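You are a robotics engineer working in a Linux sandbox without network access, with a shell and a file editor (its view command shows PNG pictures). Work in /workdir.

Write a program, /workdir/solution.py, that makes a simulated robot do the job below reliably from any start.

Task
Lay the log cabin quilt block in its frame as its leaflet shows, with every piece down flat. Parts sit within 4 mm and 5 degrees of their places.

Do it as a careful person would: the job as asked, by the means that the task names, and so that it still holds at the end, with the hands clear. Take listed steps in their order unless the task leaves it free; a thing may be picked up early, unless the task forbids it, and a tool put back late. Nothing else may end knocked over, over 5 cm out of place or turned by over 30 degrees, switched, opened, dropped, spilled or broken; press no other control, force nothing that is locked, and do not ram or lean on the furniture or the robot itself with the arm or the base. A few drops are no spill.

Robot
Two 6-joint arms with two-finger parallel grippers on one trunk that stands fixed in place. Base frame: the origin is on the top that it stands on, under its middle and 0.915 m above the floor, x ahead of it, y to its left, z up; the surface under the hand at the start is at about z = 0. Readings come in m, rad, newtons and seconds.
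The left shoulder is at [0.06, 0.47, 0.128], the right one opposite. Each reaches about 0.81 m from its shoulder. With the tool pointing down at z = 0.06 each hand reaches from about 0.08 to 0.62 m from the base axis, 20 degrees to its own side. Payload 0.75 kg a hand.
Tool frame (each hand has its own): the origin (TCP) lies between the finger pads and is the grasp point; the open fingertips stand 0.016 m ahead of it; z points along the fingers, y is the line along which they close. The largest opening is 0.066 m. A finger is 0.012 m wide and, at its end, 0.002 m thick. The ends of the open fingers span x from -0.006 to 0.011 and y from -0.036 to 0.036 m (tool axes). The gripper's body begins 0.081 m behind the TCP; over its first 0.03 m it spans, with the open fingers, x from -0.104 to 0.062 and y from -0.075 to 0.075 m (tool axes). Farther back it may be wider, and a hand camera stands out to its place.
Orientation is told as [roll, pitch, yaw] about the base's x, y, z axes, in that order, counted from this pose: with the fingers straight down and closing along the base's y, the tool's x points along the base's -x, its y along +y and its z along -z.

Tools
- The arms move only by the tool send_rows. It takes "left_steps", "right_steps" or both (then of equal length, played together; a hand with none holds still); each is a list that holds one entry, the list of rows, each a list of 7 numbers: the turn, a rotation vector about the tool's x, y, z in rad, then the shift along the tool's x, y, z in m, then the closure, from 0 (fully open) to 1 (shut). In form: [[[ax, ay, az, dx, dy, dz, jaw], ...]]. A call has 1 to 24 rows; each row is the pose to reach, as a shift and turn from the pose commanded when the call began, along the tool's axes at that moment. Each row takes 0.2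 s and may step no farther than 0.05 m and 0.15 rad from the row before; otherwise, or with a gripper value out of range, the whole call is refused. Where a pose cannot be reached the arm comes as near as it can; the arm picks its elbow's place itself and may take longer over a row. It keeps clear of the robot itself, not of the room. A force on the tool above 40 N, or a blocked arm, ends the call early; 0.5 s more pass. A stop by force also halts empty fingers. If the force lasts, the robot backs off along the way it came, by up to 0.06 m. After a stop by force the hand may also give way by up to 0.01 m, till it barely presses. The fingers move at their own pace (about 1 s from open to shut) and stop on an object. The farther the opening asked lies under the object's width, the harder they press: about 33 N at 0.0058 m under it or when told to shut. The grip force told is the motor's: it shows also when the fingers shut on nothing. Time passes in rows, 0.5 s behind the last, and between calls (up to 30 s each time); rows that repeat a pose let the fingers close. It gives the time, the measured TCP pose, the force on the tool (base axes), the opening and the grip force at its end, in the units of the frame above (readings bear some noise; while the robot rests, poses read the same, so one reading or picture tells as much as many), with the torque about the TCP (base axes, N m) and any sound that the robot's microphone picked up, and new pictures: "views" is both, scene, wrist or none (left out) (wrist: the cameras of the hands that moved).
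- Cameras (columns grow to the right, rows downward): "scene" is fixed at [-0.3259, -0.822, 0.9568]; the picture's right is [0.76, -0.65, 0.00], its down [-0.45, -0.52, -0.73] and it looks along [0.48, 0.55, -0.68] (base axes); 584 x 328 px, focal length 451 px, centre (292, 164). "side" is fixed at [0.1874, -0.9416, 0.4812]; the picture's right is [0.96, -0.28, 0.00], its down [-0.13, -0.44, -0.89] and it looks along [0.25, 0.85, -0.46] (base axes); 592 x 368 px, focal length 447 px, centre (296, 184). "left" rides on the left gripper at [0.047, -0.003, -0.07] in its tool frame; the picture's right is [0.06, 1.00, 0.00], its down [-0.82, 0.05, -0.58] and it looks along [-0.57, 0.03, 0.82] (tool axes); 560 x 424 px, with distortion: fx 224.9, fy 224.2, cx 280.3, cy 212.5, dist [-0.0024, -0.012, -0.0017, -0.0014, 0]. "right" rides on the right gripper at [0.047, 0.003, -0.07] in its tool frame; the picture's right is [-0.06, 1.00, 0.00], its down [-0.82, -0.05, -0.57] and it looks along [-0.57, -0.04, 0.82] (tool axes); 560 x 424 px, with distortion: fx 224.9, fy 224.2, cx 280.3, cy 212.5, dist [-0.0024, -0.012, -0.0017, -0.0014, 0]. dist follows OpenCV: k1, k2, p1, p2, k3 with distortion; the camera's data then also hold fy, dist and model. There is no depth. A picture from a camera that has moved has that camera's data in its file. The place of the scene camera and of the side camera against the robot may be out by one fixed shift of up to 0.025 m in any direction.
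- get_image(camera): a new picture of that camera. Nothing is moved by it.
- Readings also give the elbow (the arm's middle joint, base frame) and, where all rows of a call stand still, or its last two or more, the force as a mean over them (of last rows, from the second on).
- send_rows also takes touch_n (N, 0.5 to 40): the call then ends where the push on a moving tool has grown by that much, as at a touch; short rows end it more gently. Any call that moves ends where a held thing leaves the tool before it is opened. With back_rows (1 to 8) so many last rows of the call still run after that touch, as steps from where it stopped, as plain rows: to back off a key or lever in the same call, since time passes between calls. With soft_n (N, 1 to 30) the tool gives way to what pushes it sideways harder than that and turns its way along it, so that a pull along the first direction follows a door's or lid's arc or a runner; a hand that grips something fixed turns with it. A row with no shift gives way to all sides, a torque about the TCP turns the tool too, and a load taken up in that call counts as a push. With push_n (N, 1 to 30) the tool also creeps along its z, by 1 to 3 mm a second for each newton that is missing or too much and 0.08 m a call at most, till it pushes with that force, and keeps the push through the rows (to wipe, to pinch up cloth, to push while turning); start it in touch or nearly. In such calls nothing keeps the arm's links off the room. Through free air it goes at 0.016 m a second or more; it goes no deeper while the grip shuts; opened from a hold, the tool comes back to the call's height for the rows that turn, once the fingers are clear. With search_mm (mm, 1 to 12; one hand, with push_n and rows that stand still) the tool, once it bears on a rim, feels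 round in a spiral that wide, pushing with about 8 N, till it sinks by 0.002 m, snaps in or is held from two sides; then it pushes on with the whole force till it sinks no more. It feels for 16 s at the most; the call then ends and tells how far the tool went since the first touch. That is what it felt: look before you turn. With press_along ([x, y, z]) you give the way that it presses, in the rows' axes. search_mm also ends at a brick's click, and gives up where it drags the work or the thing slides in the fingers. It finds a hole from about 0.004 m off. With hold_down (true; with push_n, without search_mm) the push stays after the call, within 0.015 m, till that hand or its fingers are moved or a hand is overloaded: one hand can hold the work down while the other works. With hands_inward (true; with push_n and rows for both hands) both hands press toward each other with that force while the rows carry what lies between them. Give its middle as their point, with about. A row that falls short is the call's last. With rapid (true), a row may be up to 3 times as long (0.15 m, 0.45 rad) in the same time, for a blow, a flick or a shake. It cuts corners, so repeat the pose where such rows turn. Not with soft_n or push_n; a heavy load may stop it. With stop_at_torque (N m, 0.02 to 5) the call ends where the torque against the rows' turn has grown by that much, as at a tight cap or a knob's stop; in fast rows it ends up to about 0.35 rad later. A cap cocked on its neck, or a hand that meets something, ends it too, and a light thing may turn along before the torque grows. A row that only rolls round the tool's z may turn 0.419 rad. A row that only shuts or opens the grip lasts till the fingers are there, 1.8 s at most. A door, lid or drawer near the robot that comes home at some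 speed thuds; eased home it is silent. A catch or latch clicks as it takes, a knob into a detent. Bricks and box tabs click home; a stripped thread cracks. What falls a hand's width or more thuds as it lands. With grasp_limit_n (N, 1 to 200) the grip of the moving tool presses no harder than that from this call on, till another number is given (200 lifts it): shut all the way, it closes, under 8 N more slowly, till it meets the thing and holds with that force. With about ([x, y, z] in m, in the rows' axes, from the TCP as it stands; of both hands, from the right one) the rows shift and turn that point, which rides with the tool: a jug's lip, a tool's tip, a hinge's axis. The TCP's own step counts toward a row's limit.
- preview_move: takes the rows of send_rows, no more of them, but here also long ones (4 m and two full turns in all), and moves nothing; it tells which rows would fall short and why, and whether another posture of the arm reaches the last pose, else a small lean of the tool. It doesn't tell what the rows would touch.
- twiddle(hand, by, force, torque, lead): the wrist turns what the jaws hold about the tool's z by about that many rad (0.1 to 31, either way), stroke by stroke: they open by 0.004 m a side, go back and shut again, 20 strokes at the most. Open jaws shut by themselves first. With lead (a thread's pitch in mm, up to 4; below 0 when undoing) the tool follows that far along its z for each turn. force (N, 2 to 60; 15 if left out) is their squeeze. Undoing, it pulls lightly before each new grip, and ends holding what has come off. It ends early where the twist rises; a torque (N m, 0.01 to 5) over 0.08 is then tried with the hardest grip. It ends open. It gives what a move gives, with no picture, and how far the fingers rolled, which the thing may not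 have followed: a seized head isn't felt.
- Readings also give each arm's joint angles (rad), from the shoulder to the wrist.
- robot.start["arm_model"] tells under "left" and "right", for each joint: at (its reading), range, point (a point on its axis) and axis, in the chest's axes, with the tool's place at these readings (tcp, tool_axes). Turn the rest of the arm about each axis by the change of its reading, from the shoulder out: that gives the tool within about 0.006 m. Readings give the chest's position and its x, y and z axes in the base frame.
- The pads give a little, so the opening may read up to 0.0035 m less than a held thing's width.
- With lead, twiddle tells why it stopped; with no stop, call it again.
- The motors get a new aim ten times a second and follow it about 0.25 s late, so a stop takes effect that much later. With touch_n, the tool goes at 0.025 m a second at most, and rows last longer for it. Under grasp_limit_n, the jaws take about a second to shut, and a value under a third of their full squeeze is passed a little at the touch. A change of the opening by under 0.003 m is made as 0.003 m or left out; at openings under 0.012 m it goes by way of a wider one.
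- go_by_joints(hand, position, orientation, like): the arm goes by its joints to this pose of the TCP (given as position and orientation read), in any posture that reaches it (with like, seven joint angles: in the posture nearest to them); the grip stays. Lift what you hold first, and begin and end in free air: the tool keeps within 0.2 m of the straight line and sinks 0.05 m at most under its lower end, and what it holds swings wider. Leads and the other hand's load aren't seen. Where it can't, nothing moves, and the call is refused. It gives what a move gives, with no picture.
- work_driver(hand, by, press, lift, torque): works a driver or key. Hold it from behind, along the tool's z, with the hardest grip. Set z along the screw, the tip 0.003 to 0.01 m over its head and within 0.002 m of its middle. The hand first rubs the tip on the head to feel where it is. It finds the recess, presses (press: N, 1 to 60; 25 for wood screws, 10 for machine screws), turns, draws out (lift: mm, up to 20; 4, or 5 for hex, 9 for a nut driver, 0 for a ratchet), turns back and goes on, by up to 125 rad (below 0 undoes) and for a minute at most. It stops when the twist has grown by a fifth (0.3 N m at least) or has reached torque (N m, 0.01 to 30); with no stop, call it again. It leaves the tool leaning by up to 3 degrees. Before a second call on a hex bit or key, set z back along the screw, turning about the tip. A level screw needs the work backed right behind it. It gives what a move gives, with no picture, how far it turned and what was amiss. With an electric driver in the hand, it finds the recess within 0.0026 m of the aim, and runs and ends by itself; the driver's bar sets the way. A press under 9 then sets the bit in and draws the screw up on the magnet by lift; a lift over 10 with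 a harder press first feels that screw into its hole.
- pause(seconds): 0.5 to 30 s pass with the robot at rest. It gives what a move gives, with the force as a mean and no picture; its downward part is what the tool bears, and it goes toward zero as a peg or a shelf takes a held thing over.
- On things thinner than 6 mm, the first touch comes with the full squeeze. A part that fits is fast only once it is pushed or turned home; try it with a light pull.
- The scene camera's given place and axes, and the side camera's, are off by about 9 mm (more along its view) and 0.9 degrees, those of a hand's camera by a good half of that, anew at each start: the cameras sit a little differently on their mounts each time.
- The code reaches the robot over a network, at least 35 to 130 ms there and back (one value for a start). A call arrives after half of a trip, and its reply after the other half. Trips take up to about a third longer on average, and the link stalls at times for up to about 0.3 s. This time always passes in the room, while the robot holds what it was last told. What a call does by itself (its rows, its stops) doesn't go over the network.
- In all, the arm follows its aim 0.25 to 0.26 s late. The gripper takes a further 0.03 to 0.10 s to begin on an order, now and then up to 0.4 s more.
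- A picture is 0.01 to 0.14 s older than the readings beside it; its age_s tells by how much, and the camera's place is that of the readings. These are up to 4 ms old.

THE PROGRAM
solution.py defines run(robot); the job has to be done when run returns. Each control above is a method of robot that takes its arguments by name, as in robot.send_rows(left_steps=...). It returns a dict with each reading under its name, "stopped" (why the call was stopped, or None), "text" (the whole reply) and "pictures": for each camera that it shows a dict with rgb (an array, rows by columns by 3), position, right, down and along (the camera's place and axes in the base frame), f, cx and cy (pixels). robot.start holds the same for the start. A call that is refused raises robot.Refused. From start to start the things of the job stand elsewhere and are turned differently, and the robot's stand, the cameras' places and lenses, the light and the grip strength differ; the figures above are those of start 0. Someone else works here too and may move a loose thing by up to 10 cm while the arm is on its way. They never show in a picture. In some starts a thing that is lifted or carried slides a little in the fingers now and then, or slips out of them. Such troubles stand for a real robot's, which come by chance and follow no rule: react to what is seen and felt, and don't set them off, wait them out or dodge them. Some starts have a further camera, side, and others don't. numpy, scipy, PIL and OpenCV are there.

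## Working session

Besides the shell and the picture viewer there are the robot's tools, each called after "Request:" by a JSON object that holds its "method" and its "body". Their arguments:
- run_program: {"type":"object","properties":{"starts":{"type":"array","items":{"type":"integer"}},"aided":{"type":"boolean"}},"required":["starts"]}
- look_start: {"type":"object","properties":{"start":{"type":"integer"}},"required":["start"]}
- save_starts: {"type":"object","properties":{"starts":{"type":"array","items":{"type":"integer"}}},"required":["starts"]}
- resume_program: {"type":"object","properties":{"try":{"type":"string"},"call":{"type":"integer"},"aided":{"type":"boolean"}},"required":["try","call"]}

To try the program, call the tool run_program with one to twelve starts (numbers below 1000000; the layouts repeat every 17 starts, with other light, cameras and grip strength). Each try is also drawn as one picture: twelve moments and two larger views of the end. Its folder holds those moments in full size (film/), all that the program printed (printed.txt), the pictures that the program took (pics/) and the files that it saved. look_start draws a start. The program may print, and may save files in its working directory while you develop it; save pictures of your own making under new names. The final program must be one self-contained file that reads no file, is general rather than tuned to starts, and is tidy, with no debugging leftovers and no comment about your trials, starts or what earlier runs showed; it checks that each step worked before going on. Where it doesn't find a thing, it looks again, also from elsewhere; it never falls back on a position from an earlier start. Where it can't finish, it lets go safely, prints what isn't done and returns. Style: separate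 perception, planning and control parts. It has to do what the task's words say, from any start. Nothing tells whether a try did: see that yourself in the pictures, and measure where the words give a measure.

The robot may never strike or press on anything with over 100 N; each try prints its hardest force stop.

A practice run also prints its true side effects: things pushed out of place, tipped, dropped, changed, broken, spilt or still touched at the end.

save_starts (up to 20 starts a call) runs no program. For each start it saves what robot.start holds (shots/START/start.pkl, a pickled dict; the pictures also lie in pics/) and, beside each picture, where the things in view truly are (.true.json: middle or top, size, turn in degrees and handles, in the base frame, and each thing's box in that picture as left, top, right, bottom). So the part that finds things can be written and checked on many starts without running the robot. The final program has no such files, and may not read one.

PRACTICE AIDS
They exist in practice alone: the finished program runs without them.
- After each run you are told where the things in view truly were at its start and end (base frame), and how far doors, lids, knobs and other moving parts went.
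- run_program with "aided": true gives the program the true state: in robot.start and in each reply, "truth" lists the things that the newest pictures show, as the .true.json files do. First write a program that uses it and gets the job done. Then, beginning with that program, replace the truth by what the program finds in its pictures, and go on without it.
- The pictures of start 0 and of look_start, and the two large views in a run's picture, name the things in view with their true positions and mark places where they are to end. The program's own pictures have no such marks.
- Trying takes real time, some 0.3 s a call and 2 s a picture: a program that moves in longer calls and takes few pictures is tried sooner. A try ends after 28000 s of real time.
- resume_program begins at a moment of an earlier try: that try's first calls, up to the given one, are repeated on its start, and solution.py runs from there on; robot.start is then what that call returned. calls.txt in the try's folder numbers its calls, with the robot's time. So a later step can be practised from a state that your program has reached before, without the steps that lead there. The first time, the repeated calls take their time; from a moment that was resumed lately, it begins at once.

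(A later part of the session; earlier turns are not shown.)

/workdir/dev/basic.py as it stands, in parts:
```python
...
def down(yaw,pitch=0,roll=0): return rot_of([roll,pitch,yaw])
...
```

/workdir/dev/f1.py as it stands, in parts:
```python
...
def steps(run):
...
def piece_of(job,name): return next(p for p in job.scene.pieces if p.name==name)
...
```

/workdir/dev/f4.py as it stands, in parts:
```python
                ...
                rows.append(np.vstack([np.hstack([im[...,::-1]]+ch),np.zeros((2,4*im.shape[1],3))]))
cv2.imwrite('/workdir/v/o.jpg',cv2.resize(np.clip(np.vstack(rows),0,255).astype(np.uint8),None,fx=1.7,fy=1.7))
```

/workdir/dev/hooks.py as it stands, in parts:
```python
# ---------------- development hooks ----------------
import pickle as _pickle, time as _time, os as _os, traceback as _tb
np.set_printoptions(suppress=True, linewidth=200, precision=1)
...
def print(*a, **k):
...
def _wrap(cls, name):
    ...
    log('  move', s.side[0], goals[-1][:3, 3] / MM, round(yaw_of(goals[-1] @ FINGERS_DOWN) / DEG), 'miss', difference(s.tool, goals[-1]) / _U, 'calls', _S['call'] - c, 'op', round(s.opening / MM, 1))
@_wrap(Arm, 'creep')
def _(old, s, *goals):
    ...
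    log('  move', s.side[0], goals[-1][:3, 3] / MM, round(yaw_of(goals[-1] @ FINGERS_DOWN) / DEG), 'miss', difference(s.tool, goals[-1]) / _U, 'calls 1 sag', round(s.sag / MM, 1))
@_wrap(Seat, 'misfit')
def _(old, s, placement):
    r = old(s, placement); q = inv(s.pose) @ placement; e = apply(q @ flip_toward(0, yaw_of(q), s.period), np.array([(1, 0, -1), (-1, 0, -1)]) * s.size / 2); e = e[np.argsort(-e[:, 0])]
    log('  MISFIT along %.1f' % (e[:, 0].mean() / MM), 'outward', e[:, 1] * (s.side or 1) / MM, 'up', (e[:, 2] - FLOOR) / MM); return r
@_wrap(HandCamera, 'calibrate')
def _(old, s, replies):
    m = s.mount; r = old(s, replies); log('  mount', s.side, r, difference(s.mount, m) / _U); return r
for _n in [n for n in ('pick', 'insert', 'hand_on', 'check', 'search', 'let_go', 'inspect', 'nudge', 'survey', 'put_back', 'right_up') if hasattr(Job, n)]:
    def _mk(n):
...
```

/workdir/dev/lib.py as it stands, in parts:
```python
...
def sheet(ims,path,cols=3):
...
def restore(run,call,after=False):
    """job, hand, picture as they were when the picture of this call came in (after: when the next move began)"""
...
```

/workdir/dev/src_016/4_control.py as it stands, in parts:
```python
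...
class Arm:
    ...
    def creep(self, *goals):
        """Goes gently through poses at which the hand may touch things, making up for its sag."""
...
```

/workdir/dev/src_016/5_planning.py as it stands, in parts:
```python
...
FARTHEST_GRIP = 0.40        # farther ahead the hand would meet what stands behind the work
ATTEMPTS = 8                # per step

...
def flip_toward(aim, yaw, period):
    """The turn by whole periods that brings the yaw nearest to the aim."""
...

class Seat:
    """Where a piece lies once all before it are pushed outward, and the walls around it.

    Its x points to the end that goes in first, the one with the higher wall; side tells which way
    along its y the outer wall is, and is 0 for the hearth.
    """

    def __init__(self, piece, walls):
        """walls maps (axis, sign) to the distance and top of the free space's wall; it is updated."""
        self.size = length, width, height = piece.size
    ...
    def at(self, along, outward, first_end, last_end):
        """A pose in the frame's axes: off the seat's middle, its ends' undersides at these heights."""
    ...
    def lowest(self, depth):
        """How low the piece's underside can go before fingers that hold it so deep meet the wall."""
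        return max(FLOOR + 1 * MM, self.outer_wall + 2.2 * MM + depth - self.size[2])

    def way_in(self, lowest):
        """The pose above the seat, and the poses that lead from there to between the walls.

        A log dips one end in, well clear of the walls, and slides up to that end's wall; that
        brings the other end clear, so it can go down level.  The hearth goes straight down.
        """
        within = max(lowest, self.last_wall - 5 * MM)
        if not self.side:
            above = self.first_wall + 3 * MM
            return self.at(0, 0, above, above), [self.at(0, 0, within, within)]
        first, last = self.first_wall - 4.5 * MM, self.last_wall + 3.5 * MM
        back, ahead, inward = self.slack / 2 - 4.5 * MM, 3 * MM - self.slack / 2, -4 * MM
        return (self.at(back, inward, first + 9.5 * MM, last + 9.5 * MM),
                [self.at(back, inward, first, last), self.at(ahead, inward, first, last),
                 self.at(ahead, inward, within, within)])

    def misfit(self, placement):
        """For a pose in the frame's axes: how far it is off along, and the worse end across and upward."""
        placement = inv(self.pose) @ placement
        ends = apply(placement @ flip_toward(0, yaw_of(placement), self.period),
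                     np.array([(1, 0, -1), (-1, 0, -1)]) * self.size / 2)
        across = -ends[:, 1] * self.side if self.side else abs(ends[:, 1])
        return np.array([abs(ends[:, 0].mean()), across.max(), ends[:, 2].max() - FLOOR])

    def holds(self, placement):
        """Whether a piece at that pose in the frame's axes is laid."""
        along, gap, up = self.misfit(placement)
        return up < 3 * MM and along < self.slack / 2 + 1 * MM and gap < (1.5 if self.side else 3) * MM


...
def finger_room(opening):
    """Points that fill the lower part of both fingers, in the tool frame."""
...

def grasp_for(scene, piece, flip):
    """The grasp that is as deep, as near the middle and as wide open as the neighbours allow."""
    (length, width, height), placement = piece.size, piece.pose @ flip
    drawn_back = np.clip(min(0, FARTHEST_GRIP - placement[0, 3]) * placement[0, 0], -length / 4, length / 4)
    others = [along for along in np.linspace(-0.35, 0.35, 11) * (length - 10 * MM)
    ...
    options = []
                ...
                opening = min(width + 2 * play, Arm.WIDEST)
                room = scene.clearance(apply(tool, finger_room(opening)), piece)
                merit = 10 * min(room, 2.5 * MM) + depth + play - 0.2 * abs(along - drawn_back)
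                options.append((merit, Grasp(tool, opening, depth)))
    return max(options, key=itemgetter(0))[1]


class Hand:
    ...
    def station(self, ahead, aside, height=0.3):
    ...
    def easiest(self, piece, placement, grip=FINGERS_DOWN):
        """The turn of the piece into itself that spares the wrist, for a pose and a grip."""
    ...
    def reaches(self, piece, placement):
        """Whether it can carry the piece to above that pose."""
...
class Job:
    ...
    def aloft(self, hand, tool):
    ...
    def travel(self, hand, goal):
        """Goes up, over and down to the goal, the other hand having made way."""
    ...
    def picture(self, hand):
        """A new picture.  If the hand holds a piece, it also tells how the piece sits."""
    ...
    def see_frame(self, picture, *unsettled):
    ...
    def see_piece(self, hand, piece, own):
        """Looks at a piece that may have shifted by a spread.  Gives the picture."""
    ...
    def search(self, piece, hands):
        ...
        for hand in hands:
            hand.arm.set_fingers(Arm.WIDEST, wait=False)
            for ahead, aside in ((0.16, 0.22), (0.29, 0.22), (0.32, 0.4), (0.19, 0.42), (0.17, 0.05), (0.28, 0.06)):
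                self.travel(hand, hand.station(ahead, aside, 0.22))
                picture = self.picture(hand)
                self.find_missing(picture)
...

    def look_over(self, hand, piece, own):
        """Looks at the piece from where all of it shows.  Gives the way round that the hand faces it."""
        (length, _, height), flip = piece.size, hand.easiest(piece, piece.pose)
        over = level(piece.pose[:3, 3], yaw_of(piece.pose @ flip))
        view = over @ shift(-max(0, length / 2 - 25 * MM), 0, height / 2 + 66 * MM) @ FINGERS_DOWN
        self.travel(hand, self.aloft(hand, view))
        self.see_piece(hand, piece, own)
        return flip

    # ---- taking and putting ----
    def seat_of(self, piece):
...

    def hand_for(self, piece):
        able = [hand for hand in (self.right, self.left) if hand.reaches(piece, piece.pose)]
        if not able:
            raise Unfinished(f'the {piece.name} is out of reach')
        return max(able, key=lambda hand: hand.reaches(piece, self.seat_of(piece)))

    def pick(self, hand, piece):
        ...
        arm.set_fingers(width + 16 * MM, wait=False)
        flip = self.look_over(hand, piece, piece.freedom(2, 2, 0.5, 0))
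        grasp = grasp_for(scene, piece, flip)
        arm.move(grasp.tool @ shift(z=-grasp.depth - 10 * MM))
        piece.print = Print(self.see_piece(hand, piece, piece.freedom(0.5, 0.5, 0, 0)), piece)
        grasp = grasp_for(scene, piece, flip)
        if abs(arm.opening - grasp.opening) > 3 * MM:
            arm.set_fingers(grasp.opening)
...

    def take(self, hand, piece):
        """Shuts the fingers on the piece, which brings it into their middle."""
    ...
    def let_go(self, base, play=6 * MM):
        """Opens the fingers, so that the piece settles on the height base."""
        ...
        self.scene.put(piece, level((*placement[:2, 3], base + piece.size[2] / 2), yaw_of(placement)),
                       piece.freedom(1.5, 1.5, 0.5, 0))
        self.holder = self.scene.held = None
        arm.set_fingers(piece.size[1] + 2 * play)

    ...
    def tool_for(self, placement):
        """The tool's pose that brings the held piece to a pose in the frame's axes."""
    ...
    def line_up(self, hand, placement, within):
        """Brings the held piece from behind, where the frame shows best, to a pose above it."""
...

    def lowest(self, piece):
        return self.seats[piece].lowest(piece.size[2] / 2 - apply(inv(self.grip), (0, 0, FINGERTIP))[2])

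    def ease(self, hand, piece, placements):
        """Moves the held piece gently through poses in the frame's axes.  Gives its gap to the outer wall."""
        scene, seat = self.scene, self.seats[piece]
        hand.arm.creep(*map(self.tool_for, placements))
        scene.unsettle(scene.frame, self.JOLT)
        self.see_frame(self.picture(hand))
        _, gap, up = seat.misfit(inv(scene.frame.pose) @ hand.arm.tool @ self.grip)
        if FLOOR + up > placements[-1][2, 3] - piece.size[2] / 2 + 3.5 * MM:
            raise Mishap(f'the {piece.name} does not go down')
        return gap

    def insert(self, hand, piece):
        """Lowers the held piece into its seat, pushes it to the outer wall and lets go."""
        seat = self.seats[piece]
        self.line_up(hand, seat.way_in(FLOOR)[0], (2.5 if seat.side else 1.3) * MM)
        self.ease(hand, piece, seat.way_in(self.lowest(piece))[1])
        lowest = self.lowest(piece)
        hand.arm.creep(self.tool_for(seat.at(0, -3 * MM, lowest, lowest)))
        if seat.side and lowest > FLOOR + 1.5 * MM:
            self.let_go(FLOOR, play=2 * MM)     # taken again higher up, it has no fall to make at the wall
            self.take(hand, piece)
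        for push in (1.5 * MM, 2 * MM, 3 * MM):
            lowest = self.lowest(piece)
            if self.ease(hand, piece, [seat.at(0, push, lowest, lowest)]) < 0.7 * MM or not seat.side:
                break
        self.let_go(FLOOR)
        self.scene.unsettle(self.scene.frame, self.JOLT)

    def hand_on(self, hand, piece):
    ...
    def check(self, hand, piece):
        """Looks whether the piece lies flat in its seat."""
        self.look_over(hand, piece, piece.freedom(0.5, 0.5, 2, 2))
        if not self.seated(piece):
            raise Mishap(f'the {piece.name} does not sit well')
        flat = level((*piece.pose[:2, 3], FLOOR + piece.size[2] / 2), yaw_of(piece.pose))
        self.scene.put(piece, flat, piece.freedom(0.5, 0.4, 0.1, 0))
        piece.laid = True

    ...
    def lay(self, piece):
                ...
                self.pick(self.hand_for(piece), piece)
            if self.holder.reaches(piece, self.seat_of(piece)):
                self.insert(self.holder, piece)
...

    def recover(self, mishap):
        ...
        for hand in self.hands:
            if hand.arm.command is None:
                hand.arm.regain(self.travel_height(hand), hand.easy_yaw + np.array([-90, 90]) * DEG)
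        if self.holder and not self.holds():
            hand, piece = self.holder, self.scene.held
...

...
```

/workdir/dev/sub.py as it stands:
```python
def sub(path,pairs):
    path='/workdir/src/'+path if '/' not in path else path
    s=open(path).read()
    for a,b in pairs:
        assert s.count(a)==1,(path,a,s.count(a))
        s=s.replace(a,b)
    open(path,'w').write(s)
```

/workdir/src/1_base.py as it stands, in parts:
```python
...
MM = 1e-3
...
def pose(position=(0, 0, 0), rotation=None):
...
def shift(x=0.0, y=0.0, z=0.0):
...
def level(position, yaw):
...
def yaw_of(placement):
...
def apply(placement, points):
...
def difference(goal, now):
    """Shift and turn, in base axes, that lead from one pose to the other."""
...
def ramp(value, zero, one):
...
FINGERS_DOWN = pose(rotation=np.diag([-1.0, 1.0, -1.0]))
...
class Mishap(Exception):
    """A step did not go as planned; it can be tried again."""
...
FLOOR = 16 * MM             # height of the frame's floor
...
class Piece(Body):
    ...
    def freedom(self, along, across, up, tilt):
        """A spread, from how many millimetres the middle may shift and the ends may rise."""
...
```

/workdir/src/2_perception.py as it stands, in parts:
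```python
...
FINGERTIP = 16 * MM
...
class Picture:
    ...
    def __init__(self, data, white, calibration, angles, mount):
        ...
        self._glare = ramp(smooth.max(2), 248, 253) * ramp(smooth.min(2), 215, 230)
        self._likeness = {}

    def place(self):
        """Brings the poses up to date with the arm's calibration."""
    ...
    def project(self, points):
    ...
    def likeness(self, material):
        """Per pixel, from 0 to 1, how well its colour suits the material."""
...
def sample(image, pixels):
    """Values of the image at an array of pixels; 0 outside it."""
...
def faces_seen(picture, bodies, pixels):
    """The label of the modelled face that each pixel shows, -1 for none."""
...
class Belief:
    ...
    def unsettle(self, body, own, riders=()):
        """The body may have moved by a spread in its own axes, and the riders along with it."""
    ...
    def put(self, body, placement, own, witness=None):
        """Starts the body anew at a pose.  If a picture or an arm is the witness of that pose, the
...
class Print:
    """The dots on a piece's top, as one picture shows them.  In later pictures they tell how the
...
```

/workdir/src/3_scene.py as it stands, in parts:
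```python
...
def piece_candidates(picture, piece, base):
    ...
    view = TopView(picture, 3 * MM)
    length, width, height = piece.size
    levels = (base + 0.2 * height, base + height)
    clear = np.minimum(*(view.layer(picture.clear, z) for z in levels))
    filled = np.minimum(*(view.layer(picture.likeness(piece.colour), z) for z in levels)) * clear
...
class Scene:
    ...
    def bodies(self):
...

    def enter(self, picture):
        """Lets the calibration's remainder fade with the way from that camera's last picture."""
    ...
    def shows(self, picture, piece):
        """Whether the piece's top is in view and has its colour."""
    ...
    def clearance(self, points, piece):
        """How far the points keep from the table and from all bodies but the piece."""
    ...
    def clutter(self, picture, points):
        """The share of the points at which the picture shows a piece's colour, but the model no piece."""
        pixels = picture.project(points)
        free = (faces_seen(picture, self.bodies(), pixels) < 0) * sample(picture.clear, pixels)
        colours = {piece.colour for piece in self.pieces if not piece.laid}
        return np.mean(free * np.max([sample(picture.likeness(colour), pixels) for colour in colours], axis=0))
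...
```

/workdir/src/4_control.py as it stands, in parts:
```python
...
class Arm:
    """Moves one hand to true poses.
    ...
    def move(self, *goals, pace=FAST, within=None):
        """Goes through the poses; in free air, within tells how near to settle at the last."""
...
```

```bash
cd /workdir && cat > /tmp/ed.py <<'EOF'
exec(open('/workdir/dev/sub.py').read())
sub('5_planning.py',[
('''        return max(FLOOR + 1 * MM, self.outer_wall + 2.2 * MM + depth - self.size[2])

    def way_in(self, lowest):
        """The pose above the seat, and the poses that lead from there to between the walls.

        A log dips one end in, well clear of the walls, and slides up to that end's wall; that
        brings the other end clear, so it can go down level.  The hearth goes straight down.
        """
        within = max(lowest, self.last_wall - 5 * MM)
        if not self.side:
            above = self.first_wall + 3 * MM
            return self.at(0, 0, above, above), [self.at(0, 0, within, within)]
        first, last = self.first_wall - 4.5 * MM, self.last_wall + 3.5 * MM
        back, ahead, inward = self.slack / 2 - 4.5 * MM, 3 * MM - self.slack / 2, -4 * MM
        return (self.at(back, inward, first + 9.5 * MM, last + 9.5 * MM),
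                [self.at(back, inward, first, last), self.at(ahead, inward, first, last),
                 self.at(ahead, inward, within, within)])

    def misfit(self, placement):
        """For a pose in the frame's axes: how far it is off along, and the worse end across and upward."""
        placement = inv(self.pose) @ placement
        ends = apply(placement @ flip_toward(0, yaw_of(placement), self.period),
                     np.array([(1, 0, -1), (-1, 0, -1)]) * self.size / 2)
        across = -ends[:, 1] * self.side if self.side else abs(ends[:, 1])
        return np.array([abs(ends[:, 0].mean()), across.max(), ends[:, 2].max() - FLOOR])

    def holds(self, placement):
        """Whether a piece at that pose in the frame's axes is laid."""
        along, gap, up = self.misfit(placement)
        return up < 3 * MM and along < self.slack / 2 + 1 * MM and gap < (1.5 if self.side else 3) * MM
''','''        return max(FLOOR + 1 * MM, self.outer_wall + 2.2 * MM + depth - self.size[2])

    def way_in(self, lowest):
        """The poses that lead from above the seat to between its walls, and last down to the lowest.

        A log dips one end in, well clear of the walls, and slides up to that end's wall; that
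        brings the other end clear, so it can go down level.  The hearth goes straight down.
        """
        within = max(lowest, self.last_wall - 5 * MM)
        if not self.side:
            return [self.at(0, 0, height, height) for height in (self.first_wall + 3 * MM, within, lowest)]
        first, last = self.first_wall - 4.5 * MM, self.last_wall + 3.5 * MM
        back, ahead, inward = self.slack / 2 - 4.5 * MM, 3 * MM - self.slack / 2, -4 * MM
        return [self.at(back, inward, first + 9.5 * MM, last + 9.5 * MM), self.at(back, inward, first, last),
                self.at(ahead, inward, first, last), self.at(ahead, inward, within, within),
                self.at(ahead, inward, lowest, lowest)]

    def misfit(self, placement):
        """How a piece at a pose in the frame's axes is off the seat."""
        placement = inv(self.pose) @ placement
        ends = apply(placement @ flip_toward(0, yaw_of(placement), self.period),
                     np.array([(1, 0, -1), (-1, 0, -1)]) * self.size / 2)
        gaps = -ends[:, 1] * self.side if self.side else abs(ends[:, 1])
        return Misfit(abs(ends[:, 0].mean()), gaps.max(), ends[:, 2].max(), np.ptp(ends[:, 2]))

    def holds(self, placement):
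        """Whether a piece at that pose in the frame's axes is laid."""
        misfit = self.misfit(placement)
        return (misfit.height < FLOOR + 3 * MM and misfit.along < self.slack / 2 + 1.5 * MM
                and misfit.gap < (1.5 if self.side else 3) * MM)
'''),
('''class Seat:
    """Where''','''# The middle's offset along the seat, the wider gap to the outer wall, the height of the higher
# end's underside, and how far that lies above the other's.
Misfit = namedtuple('Misfit', 'along gap height slant')


class Seat:
    """Where'''),
('''def grasp_for(scene, piece, flip):
    """The grasp that is as deep, as near the middle and as wide open as the neighbours allow."""''',
'''def grasp_for(scene, piece, flip, pictures):
    """The grasp that is as deep, as near the middle and as wide open as the neighbours allow, both
    the known ones and those that only the pictures show."""'''),
('''                room = scene.clearance(apply(tool, finger_room(opening)), piece)
                merit = 10 * min(room, 2.5 * MM) + depth + play - 0.2 * abs(along - drawn_back)
''','''                fingers = apply(tool, finger_room(opening))
                room = min(scene.clearance(fingers, piece), 2.5 * MM)
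                doubt = max(scene.clutter(picture, fingers) for picture in pictures)
                merit = 10 * room + depth + play - 0.2 * abs(along - drawn_back) - 0.1 * ramp(doubt, 0.05, 0.5)
'''),
('''        """Looks at the piece from where all of it shows.  Gives the way round that the hand faces it."""
        (length, _, height), flip = piece.size, hand.easiest(piece, piece.pose)
        over = level(piece.pose[:3, 3], yaw_of(piece.pose @ flip))
        view = over @ shift(-max(0, length / 2 - 25 * MM), 0, height / 2 + 66 * MM) @ FINGERS_DOWN
        self.travel(hand, self.aloft(hand, view))
        self.see_piece(hand, piece, own)
        return flip
''','''        """Looks at the piece from where all of it shows.  Gives the picture."""
        length, _, height = piece.size
        over = level(piece.pose[:3, 3], yaw_of(piece.pose @ hand.easiest(piece, piece.pose)))
        view = over @ shift(-max(0, length / 2 - 25 * MM), 0, height / 2 + 66 * MM) @ FINGERS_DOWN
        self.travel(hand, self.aloft(hand, view))
        return self.see_piece(hand, piece, own)
'''),
('''    def hand_for(self, piece):
''','''    def can_lay(self, hand, piece):
        """Whether the hand reaches the piece's seat, and not from far across, where it is unsteady."""
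        seat = self.seat_of(piece)
        return hand.reaches(piece, seat) and seat[1, 3] * hand.outward > -0.05

    def hand_for(self, piece):
'''),
("key=lambda hand: hand.reaches(piece, self.seat_of(piece)))","key=lambda hand: self.can_lay(hand, piece))"),
("if self.holder.reaches(piece, self.seat_of(piece)):","if self.can_lay(self.holder, piece):"),
('''        flip = self.look_over(hand, piece, piece.freedom(2, 2, 0.5, 0))
        grasp = grasp_for(scene, piece, flip)
        arm.move(grasp.tool @ shift(z=-grasp.depth - 10 * MM))
        piece.print = Print(self.see_piece(hand, piece, piece.freedom(0.5, 0.5, 0, 0)), piece)
        grasp = grasp_for(scene, piece, flip)
''','''        flip = hand.easiest(piece, piece.pose)
        pictures = [self.look_over(hand, piece, piece.freedom(2, 2, 0.5, 0))]
        piece.print = piece.print or Print(pictures[0], piece)
        grasp = grasp_for(scene, piece, flip, pictures)
        arm.move(grasp.tool @ shift(z=-grasp.depth - 10 * MM))
        pictures.append(self.see_piece(hand, piece, piece.freedom(0.5, 0.5, 0, 0)))
        grasp = grasp_for(scene, piece, flip, pictures)
'''),
('''                       piece.freedom(1.5, 1.5, 0.5, 0))
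        self.holder''','''                       piece.freedom(1.5, 1.5, 0, 0), arm)
        self.holder'''),
('''    def lowest(self, piece):
        return self.seats[piece].lowest(piece.size[2] / 2 - apply(inv(self.grip), (0, 0, FINGERTIP))[2])

    def ease(self, hand, piece, placements):
        """Moves the held piece gently through poses in the frame's axes.  Gives its gap to the outer wall."""
        scene, seat = self.scene, self.seats[piece]
        hand.arm.creep(*map(self.tool_for, placements))
        scene.unsettle(scene.frame, self.JOLT)
        self.see_frame(self.picture(hand))
        _, gap, up = seat.misfit(inv(scene.frame.pose) @ hand.arm.tool @ self.grip)
        if FLOOR + up > placements[-1][2, 3] - piece.size[2] / 2 + 3.5 * MM:
            raise Mishap(f'the {piece.name} does not go down')
        return gap

    def insert(self, hand, piece):
        """Lowers the held piece into its seat, pushes it to the outer wall and lets go."""
        seat = self.seats[piece]
        self.line_up(hand, seat.way_in(FLOOR)[0], (2.5 if seat.side else 1.3) * MM)
        self.ease(hand, piece, seat.way_in(self.lowest(piece))[1])
        lowest = self.lowest(piece)
        hand.arm.creep(self.tool_for(seat.at(0, -3 * MM, lowest, lowest)))
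        if seat.side and lowest > FLOOR + 1.5 * MM:
            self.let_go(FLOOR, play=2 * MM)     # taken again higher up, it has no fall to make at the wall
            self.take(hand, piece)
        for push in (1.5 * MM, 2 * MM, 3 * MM):
            lowest = self.lowest(piece)
            if self.ease(hand, piece, [seat.at(0, push, lowest, lowest)]) < 0.7 * MM or not seat.side:
                break
        self.let_go(FLOOR)
        self.scene.unsettle(self.scene.frame, self.JOLT)
''','''    def way_in(self, piece):
        seat = self.seats[piece]
        return seat.way_in(seat.lowest(piece.size[2] / 2 - apply(inv(self.grip), (0, 0, FINGERTIP))[2]))

    def held_misfit(self, hand, piece):
        """Looks how the held piece is off its seat, after it may have touched the frame."""
        self.scene.unsettle(self.scene.frame, self.JOLT)
        self.see_frame(self.picture(hand))
        return self.seats[piece].misfit(inv(self.scene.frame.pose) @ hand.arm.tool @ self.grip)

    def ease(self, hand, piece, *placements):
        """Moves the held piece gently through poses in the frame's axes.  Gives its misfit."""
        hand.arm.move(*map(self.tool_for, placements), pace=Arm.GENTLE)
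        misfit = self.held_misfit(hand, piece)
        if misfit.height > self.seats[piece].misfit(placements[-1]).height + 3.5 * MM:
            raise Mishap(f'the {piece.name} does not go down')
        return misfit

    def push_out(self, hand, piece):
        """Lets the log settle, takes it by its very top, so that the fingers clear the outer wall,
        and slides it to that wall."""
        arm = hand.arm
        self.let_go(FLOOR, play=2 * MM)
        excess = FLOOR + piece.size[2] - apply(arm.tool, (0, 0, FINGERTIP))[2] - SHALLOW_GRIP
        if abs(excess) > 1.1 * MM:
            arm.move(shift(z=excess) @ arm.tool, pace=Arm.GENTLE)
        self.take(hand, piece)
        if self.held_misfit(hand, piece).slant > 2.4 * MM:
            raise Mishap(f'an end of the {piece.name} is caught on the wall')
        for push in (1.5 * MM, 2 * MM, 3 * MM):
            if self.ease(hand, piece, self.seats[piece].at(0, push, FLOOR, FLOOR)).gap < 0.7 * MM:
                break

    def insert(self, hand, piece):
        """Lowers the held piece into its seat and lets go."""
        is_log = bool(self.seats[piece].side)
        self.line_up(hand, self.way_in(piece)[0], (2.5 if is_log else 1.3) * MM)
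        self.ease(hand, piece, *self.way_in(piece)[1:-1])
        hand.arm.move(self.tool_for(self.way_in(piece)[-1]), pace=Arm.GENTLE)
        if is_log:
            self.push_out(hand, piece)
        self.let_go(FLOOR)
        self.scene.unsettle(self.scene.frame, self.JOLT)
'''),
('''        self.look_over(hand, piece, piece.freedom(0.5, 0.5, 2, 2))
        if not''','''        picture = self.look_over(hand, piece, piece.freedom(0.5, 0.5, 2, 2))
        if not'''),
("self.scene.put(piece, flat, piece.freedom(0.5, 0.4, 0.1, 0))","self.scene.put(piece, flat, piece.freedom(0.5, 0.4, 0, 0), picture)"),
('''ATTEMPTS = 8                # per step''','''SHALLOW_GRIP = 5.4 * MM     # so deep the fingers reach down a log that they push to its wall
ATTEMPTS = 8                # per step'''),
])
s=open('/workdir/dev/hooks.py').read()
a=s.index("@_wrap(Arm, 'creep')"); b=s.index("@_wrap(Seat, 'misfit')")
s=s[:a]+s[b:]
s=s.replace("'nudge', ","'nudge', 'push_out', ")
s=s.replace("""    r = old(s, placement); q = inv(s.pose)""","""    r = old(s, placement)
    if _sys._getframe(2).f_code.co_name == 'ease': return r
    q = inv(s.pose)""").replace("import pickle as _pickle,","import sys as _sys, pickle as _pickle,")
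open('/workdir/dev/hooks.py','w').write(s)
EOF
python3 /tmp/ed.py && cat > dev/g1.py <<'EOF'
exec(open('/workdir/dev/f1.py').read().split("if __name__")[0])
for run in sys.argv[1:]:
    out=[]
    for s in steps(run):
        if s['kind']=='PICK' and len(s['calls'])>=2:
            row=[]
            for c in s['calls'][:2]:
                job,h,pic=restore(run,c,True);p=piece_of(job,s['name'])
                if p.pose is None: break
                pic.place()
                tool=p.pose@h.easiest(p,p.pose)@shift(0,0,p.size[2]/2+FINGERTIP-min(.011,.6*p.size[2]))@FINGERS_DOWN
                row.append(job.scene.clutter(pic,apply(tool,finger_room(min(p.size[1]+.016,.066)))))
            out.append(f"{s['calls'][0]}:"+'/'.join('%d'%(100*x) for x in row))
    print(run,' '.join(out))
EOF
export OMP_NUM_THREADS=1; python3 dev/g1.py $(cd runs; ls -d 016_*)
```

```text
016_start11 21:0/0 42:1/4 64:2/6 79:16/9 105:35/7 119:9/9 142:0/1 163:0/2 188:0/3 211:0/0 238:0/0 259:0/0 283:4/7 305:4/6 320:25/8 342:0/0
016_start12 21:6/3 45:0/2 68:6/4 90:0/3 106:5/5 131:0/0 146:4/7 169:1/2 196:0/3 220:0/0 247:0/0 269:0/0 293:0/1 314:7/8 336:1/4 351:29/8 374:0/0 384:0/0
016_start13 21:4/4 45:11/3 65:0/1 79:24/15 101:0/2 115:27/11 137:0/0 147:0/0 161:23/11 184:1/2 206:0/4 227:2/0 248:1/1 270:0/2 292:0/4 315:3/8 338:4/3 352:35/14 374:0/0
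016_start14 21:1/2 42:1/1 64:2/2 78:23/10 103:0/1 117:16/9 138:1/2 159:1/6 180:2/2 201:2/11 208:17/7 215:16/11 222:18/10 229:15/9
016_start15 21:4/1 43:3/11 67:8/2 118:3 124:4/4 153:2/10 167:13/9 191:0/2 205:12/7 230:1/1 261:1/5 282:0/0 304:0/0 325:0/2 350:0/1 371:6/5 393:12/7 407:27/12 429:0/0
016_start16 29:0/1 51:3/1 77:1/2 91:20/14 117:0/0 131:18/15 154:1/2 176:1/5 197:1/1 218:0/1 240:0/1 261:0/4 283:4/9 308:2/10 324:30/19 350:0/0
016_start17 21:0/2 42:0/2 62:22/12 84:0 90:2/1 105:22/9 128:0/0 143:21/11 172:1/1 193:1/4 215:0/0 244:0/0 267:0/0 289:0/2 310:6/9 332:0/0 352:0/2 366:33/15 393:0/0
016_start19 21:1/3 43:0/0 58:20/8 80:0/4 94:16/8 116:0/1 130:17/10 151:1/1 172:0/4 194:0/1 215:0/0 237:0/0 261:0/0 282:5/7 304:0/10 318:31/12 340:0/0
016_start20 21:6/1 45:0/2 59:16/11 81:1/8 96:18/12 119:0/2 133:10/10 154:0/4 176:1/5 199:3/4 220:1/6 250:0/0 277:0/0 302:0/2 327:2/5 351:0/8 365:37/16 395:0/0
016_start24 21:9/3 42:21/12 70:1/25 84:21/16 106:1/2 122:28/11
```

```bash
cd /workdir && cat > dev/g2.py <<'EOF'
exec(open('/workdir/dev/f1.py').read().split("if __name__")[0])
ims=[]
for a in sys.argv[1:]:
    run,c=a.split(':');c=int(c);run=run.replace('_','_start')
    s=[s for s in steps(run) if c in s['calls']][0]
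    job,h,pic=restore(run,c,True);p=piece_of(job,s['name'])
    tool=p.pose@h.easiest(p,p.pose)@shift(0,0,p.size[2]/2+FINGERTIP-min(.011,.6*p.size[2]))@FINGERS_DOWN
    pts=apply(tool,finger_room(min(p.size[1]+.016,.066)));px=pic.project(pts)
    im=np.ascontiguousarray(np.clip(pic.rgb[...,::-1],0,255).astype(np.uint8))
    free=(faces_seen(pic,job.scene.bodies(),px)<0)*sample(pic.clear,px)
    cols=sorted({q.colour for q in job.scene.pieces if not q.laid});L=np.array([sample(pic.likeness(k),px) for k in cols])*free
    print(a,dict(zip(cols,(100*L.mean(1)).round())))
    for q,l,f in zip(px,L.max(0),free): cv2.circle(im,tuple(int(x) for x in q),1,(0,0,255) if l>.5 else (0,255,0) if f else (255,0,0),-1)
    ims.append(im[::-1,::-1])
sheet(ims,'/workdir/v/o.jpg',3)
EOF
export OMP_NUM_THREADS=1; python3 dev/g2.py 016_11:105 016_14:208 016_24:42 016_20:365 016_15:43 016_24:70
```

```text
016_11:105 {'cream': np.float32(35.0), 'green': np.float32(0.0), 'pink': np.float32(0.0), 'purple': np.float32(0.0), 'red': np.float32(0.0), 'yellow': np.float32(0.0)}
016_14:208 {'cream': np.float32(0.0), 'green': np.float32(0.0), 'red': np.float32(17.0), 'yellow': np.float32(0.0)}
016_24:42 {'blue': np.float32(0.0), 'cream': np.float32(22.0), 'green': np.float32(0.0), 'pink': np.float32(3.0), 'purple': np.float32(0.0), 'red': np.float32(0.0), 'yellow': np.float32(0.0)}
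016_20:365 {'cream': np.float32(37.0), 'red': np.float32(0.0)}
016_15:43 {'blue': np.float32(0.0), 'cream': np.float32(3.0), 'green': np.float32(0.0), 'pink': np.float32(0.0), 'purple': np.float32(0.0), 'red': np.float32(0.0), 'yellow': np.float32(0.0)}
016_24:70 {'cream': np.float32(0.0), 'green': np.float32(0.0), 'pink': np.float32(2.0), 'purple': np.float32(0.0), 'red': np.float32(0.0), 'yellow': np.float32(0.0)}
```

View /workdir/v/o.jpg

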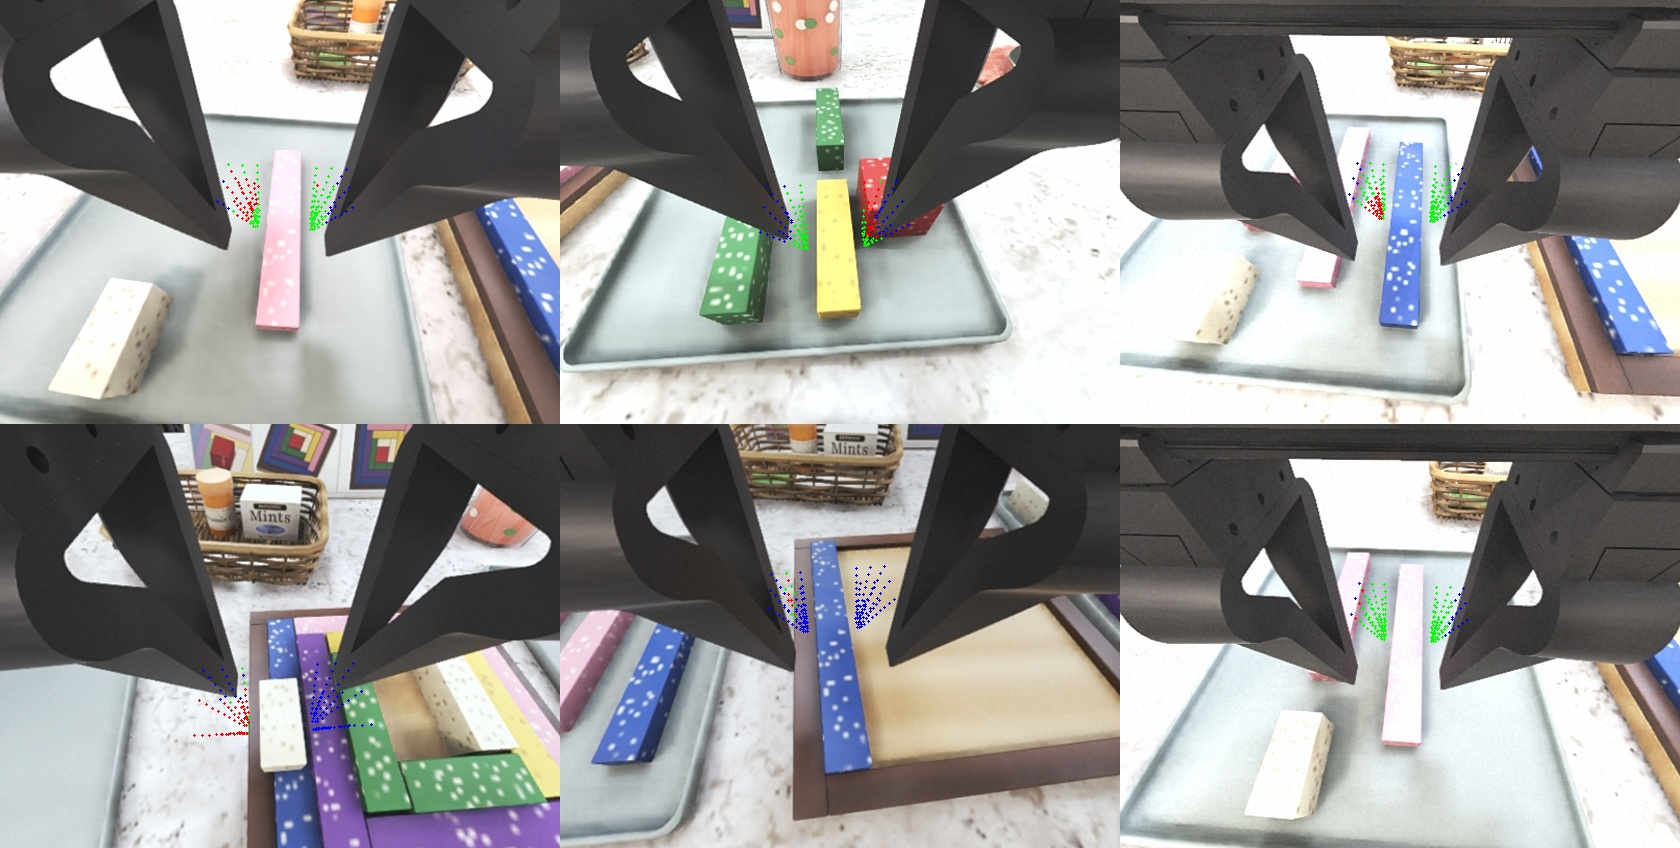

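```bash
cd /workdir && cat > /tmp/ed.py <<'EOF'
exec(open('/workdir/dev/sub.py').read())
sub('2_perception.py',[
('''        self._likeness = {}

''','''        self.tinted = ramp(self._hsv[..., 1], 0.1, 0.16)            # neither table nor tray is
        self._likeness = {}

''')])
sub('3_scene.py',[
('''        free = (faces_seen(picture, self.bodies(), pixels) < 0) * sample(picture.clear, pixels)
''','''        free = (faces_seen(picture, self.bodies(), pixels) < 0) * sample(picture.clear * picture.tinted, pixels)
''')])
EOF
python3 /tmp/ed.py; export OMP_NUM_THREADS=1; python3 dev/g1.py $(cd runs; ls -d 016_*)
```

```text
016_start11 21:0/0 42:0/0 64:0/0 79:0/0 105:0/0 119:0/0 142:0/1 163:0/0 188:0/3 211:0/0 238:0/0 259:0/0 283:0/0 305:0/0 320:0/0 342:0/0
016_start12 21:0/0 45:0/0 68:0/0 90:0/0 106:0/0 131:0/0 146:0/0 169:0/0 196:0/0 220:0/0 247:0/0 269:0/0 293:0/0 314:0/0 336:0/0 351:0/0 374:0/0 384:0/0
016_start13 21:0/0 45:0/0 65:0/0 79:0/0 101:0/0 115:0/0 137:0/0 147:0/0 161:0/0 184:1/0 206:0/0 227:1/0 248:0/0 270:0/0 292:0/0 315:0/0 338:0/0 352:0/0 374:0/0
016_start14 21:0/0 42:1/0 64:2/0 78:0/0 103:0/0 117:0/0 138:0/0 159:1/1 180:2/2 201:0/10 208:16/7 215:15/10 222:18/9 229:15/8
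016_start15 21:0/0 43:0/0 67:0/0 118:0 124:0/0 153:1/1 167:0/0 191:0/0 205:0/0 230:1/0 261:0/1 282:0/0 304:0/0 325:0/0 350:0/0 371:0/0 393:0/0 407:0/0 429:0/0
016_start16 29:0/0 51:0/0 77:1/0 91:0/0 117:0/0 131:0/0 154:0/0 176:0/0 197:1/1 218:0/1 240:0/0 261:0/0 283:0/0 308:0/0 324:0/0 350:0/0
016_start17 21:0/0 42:0/0 62:0/0 84:0 90:2/0 105:0/0 128:0/0 143:0/0 172:0/0 193:0/0 215:0/0 244:0/0 267:0/0 289:0/0 310:0/0 332:0/0 352:0/0 366:0/0 393:0/0
016_start19 21:0/0 43:0/0 58:0/0 80:0/0 94:0/0 116:0/0 130:0/0 151:0/0 172:0/0 194:0/1 215:0/0 237:0/0 261:0/0 282:0/0 304:0/0 318:0/0 340:0/0
016_start20 21:0/0 45:0/0 59:0/0 81:1/0 96:0/0 119:0/0 133:0/0 154:0/0 176:1/2 199:3/3 220:1/6 250:0/0 277:0/0 302:0/0 327:0/0 351:0/0 365:0/0 395:0/0
016_start24 21:0/0 42:0/0 70:1/0 84:0/0 106:0/0 122:0/0
```

```bash
cd /workdir && cat > /tmp/ed.py <<'EOF'
exec(open('/workdir/dev/sub.py').read())
sub('5_planning.py',[
('''def grasp_for(scene, piece, flip, pictures):''','''def grasp_for(scene, piece, pictures):'''),
('''    (length, width, height), placement = piece.size, piece.pose @ flip
''','''    length, width, height = piece.size
    placement = piece.pose @ flip_toward(yaw_of(pictures[-1].tool @ FINGERS_DOWN), yaw_of(piece.pose), piece.period)
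'''),
('''0.1 * ramp(doubt, 0.05, 0.5)''','''ramp(doubt, 0.03, 0.12) / 25'''),
('''        flip = hand.easiest(piece, piece.pose)
        pictures''','''        pictures'''),
('''        grasp = grasp_for(scene, piece, flip, pictures)
        arm.move(''','''        grasp = grasp_for(scene, piece, pictures)
        arm.move('''),
('''grasp_for(scene, piece, flip, pictures)''','''grasp_for(scene, piece, pictures)'''),
('''            for ahead, aside in ((0.16, 0.22), (0.29, 0.22), (0.32, 0.4), (0.19, 0.42), (0.17, 0.05), (0.28, 0.06)):
                self.travel(hand, hand.station(ahead, aside, 0.22))
''','''            for station in [hand.home] + [hand.station(*place, 0.22) for place in LOOKOUTS]:
                self.travel(hand, station)
'''),
('''ATTEMPTS = 8  ''','''LOOKOUTS = ((0.17, 0.05), (0.28, 0.06), (0.16, 0.22), (0.29, 0.22), (0.32, 0.4), (0.19, 0.42))     # ahead, aside
ATTEMPTS = 8  '''),
('''            if hand.arm.command is None:
''','''            if hand.arm.command is None:
                self.scene.forget_around(hand.arm.tool)     # what it met may not be where it was seen
'''),
])
sub('3_scene.py',[
('''    def enter(self, picture):''','''    def forget_around(self, tool):
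        for piece in self.pieces:
            if piece in self.bodies() and not piece.on_frame and norm(difference(piece.pose, tool)[:2]) < 0.2:
                piece.pose = None

    def enter(self, picture):'''),
])
EOF
python3 /tmp/ed.py; dev/build.sh; sed -n 1,200p dev/sum.py
```

```text
1837 solution.py
import re,sys,glob
# one line per insertion: outward gaps after each stage and at the check
for run in sys.argv[1:]:
  for f in sorted(glob.glob(f'/workdir/runs/{run}*/log.txt')):
    print('==',f.split('/')[-2]); cur=''
    for l in open(f):
        t=re.sub(r'\s+',' ',l[11:]).strip().replace('[ ','[').replace(' ]',']')
        if t.startswith(('INSERT','HAND_ON')):
            if cur: print(cur)
            cur=l[1:4].strip()+' '+t[0]+' '+' '.join(t.split()[1:]).replace(' log','').replace('right','r').replace('left','l')+':'; m=[]
        elif t.startswith('MISFIT') and cur and not cur.endswith('.'):
            a=re.findall(r'-?\d+\.\d*',t); cur+=f' o{a[1]},{a[2]}'+(f' a{a[0]} u{a[3]},{a[4]} .' if '| ' in cur[-22:] or cur.endswith('|') else '')
        elif t.startswith('CHECK') and not cur.endswith('.'): cur+=' |'
        elif t.startswith('PRINT') and cur: cur+=' !'+t[-14:]
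    print(cur)
```

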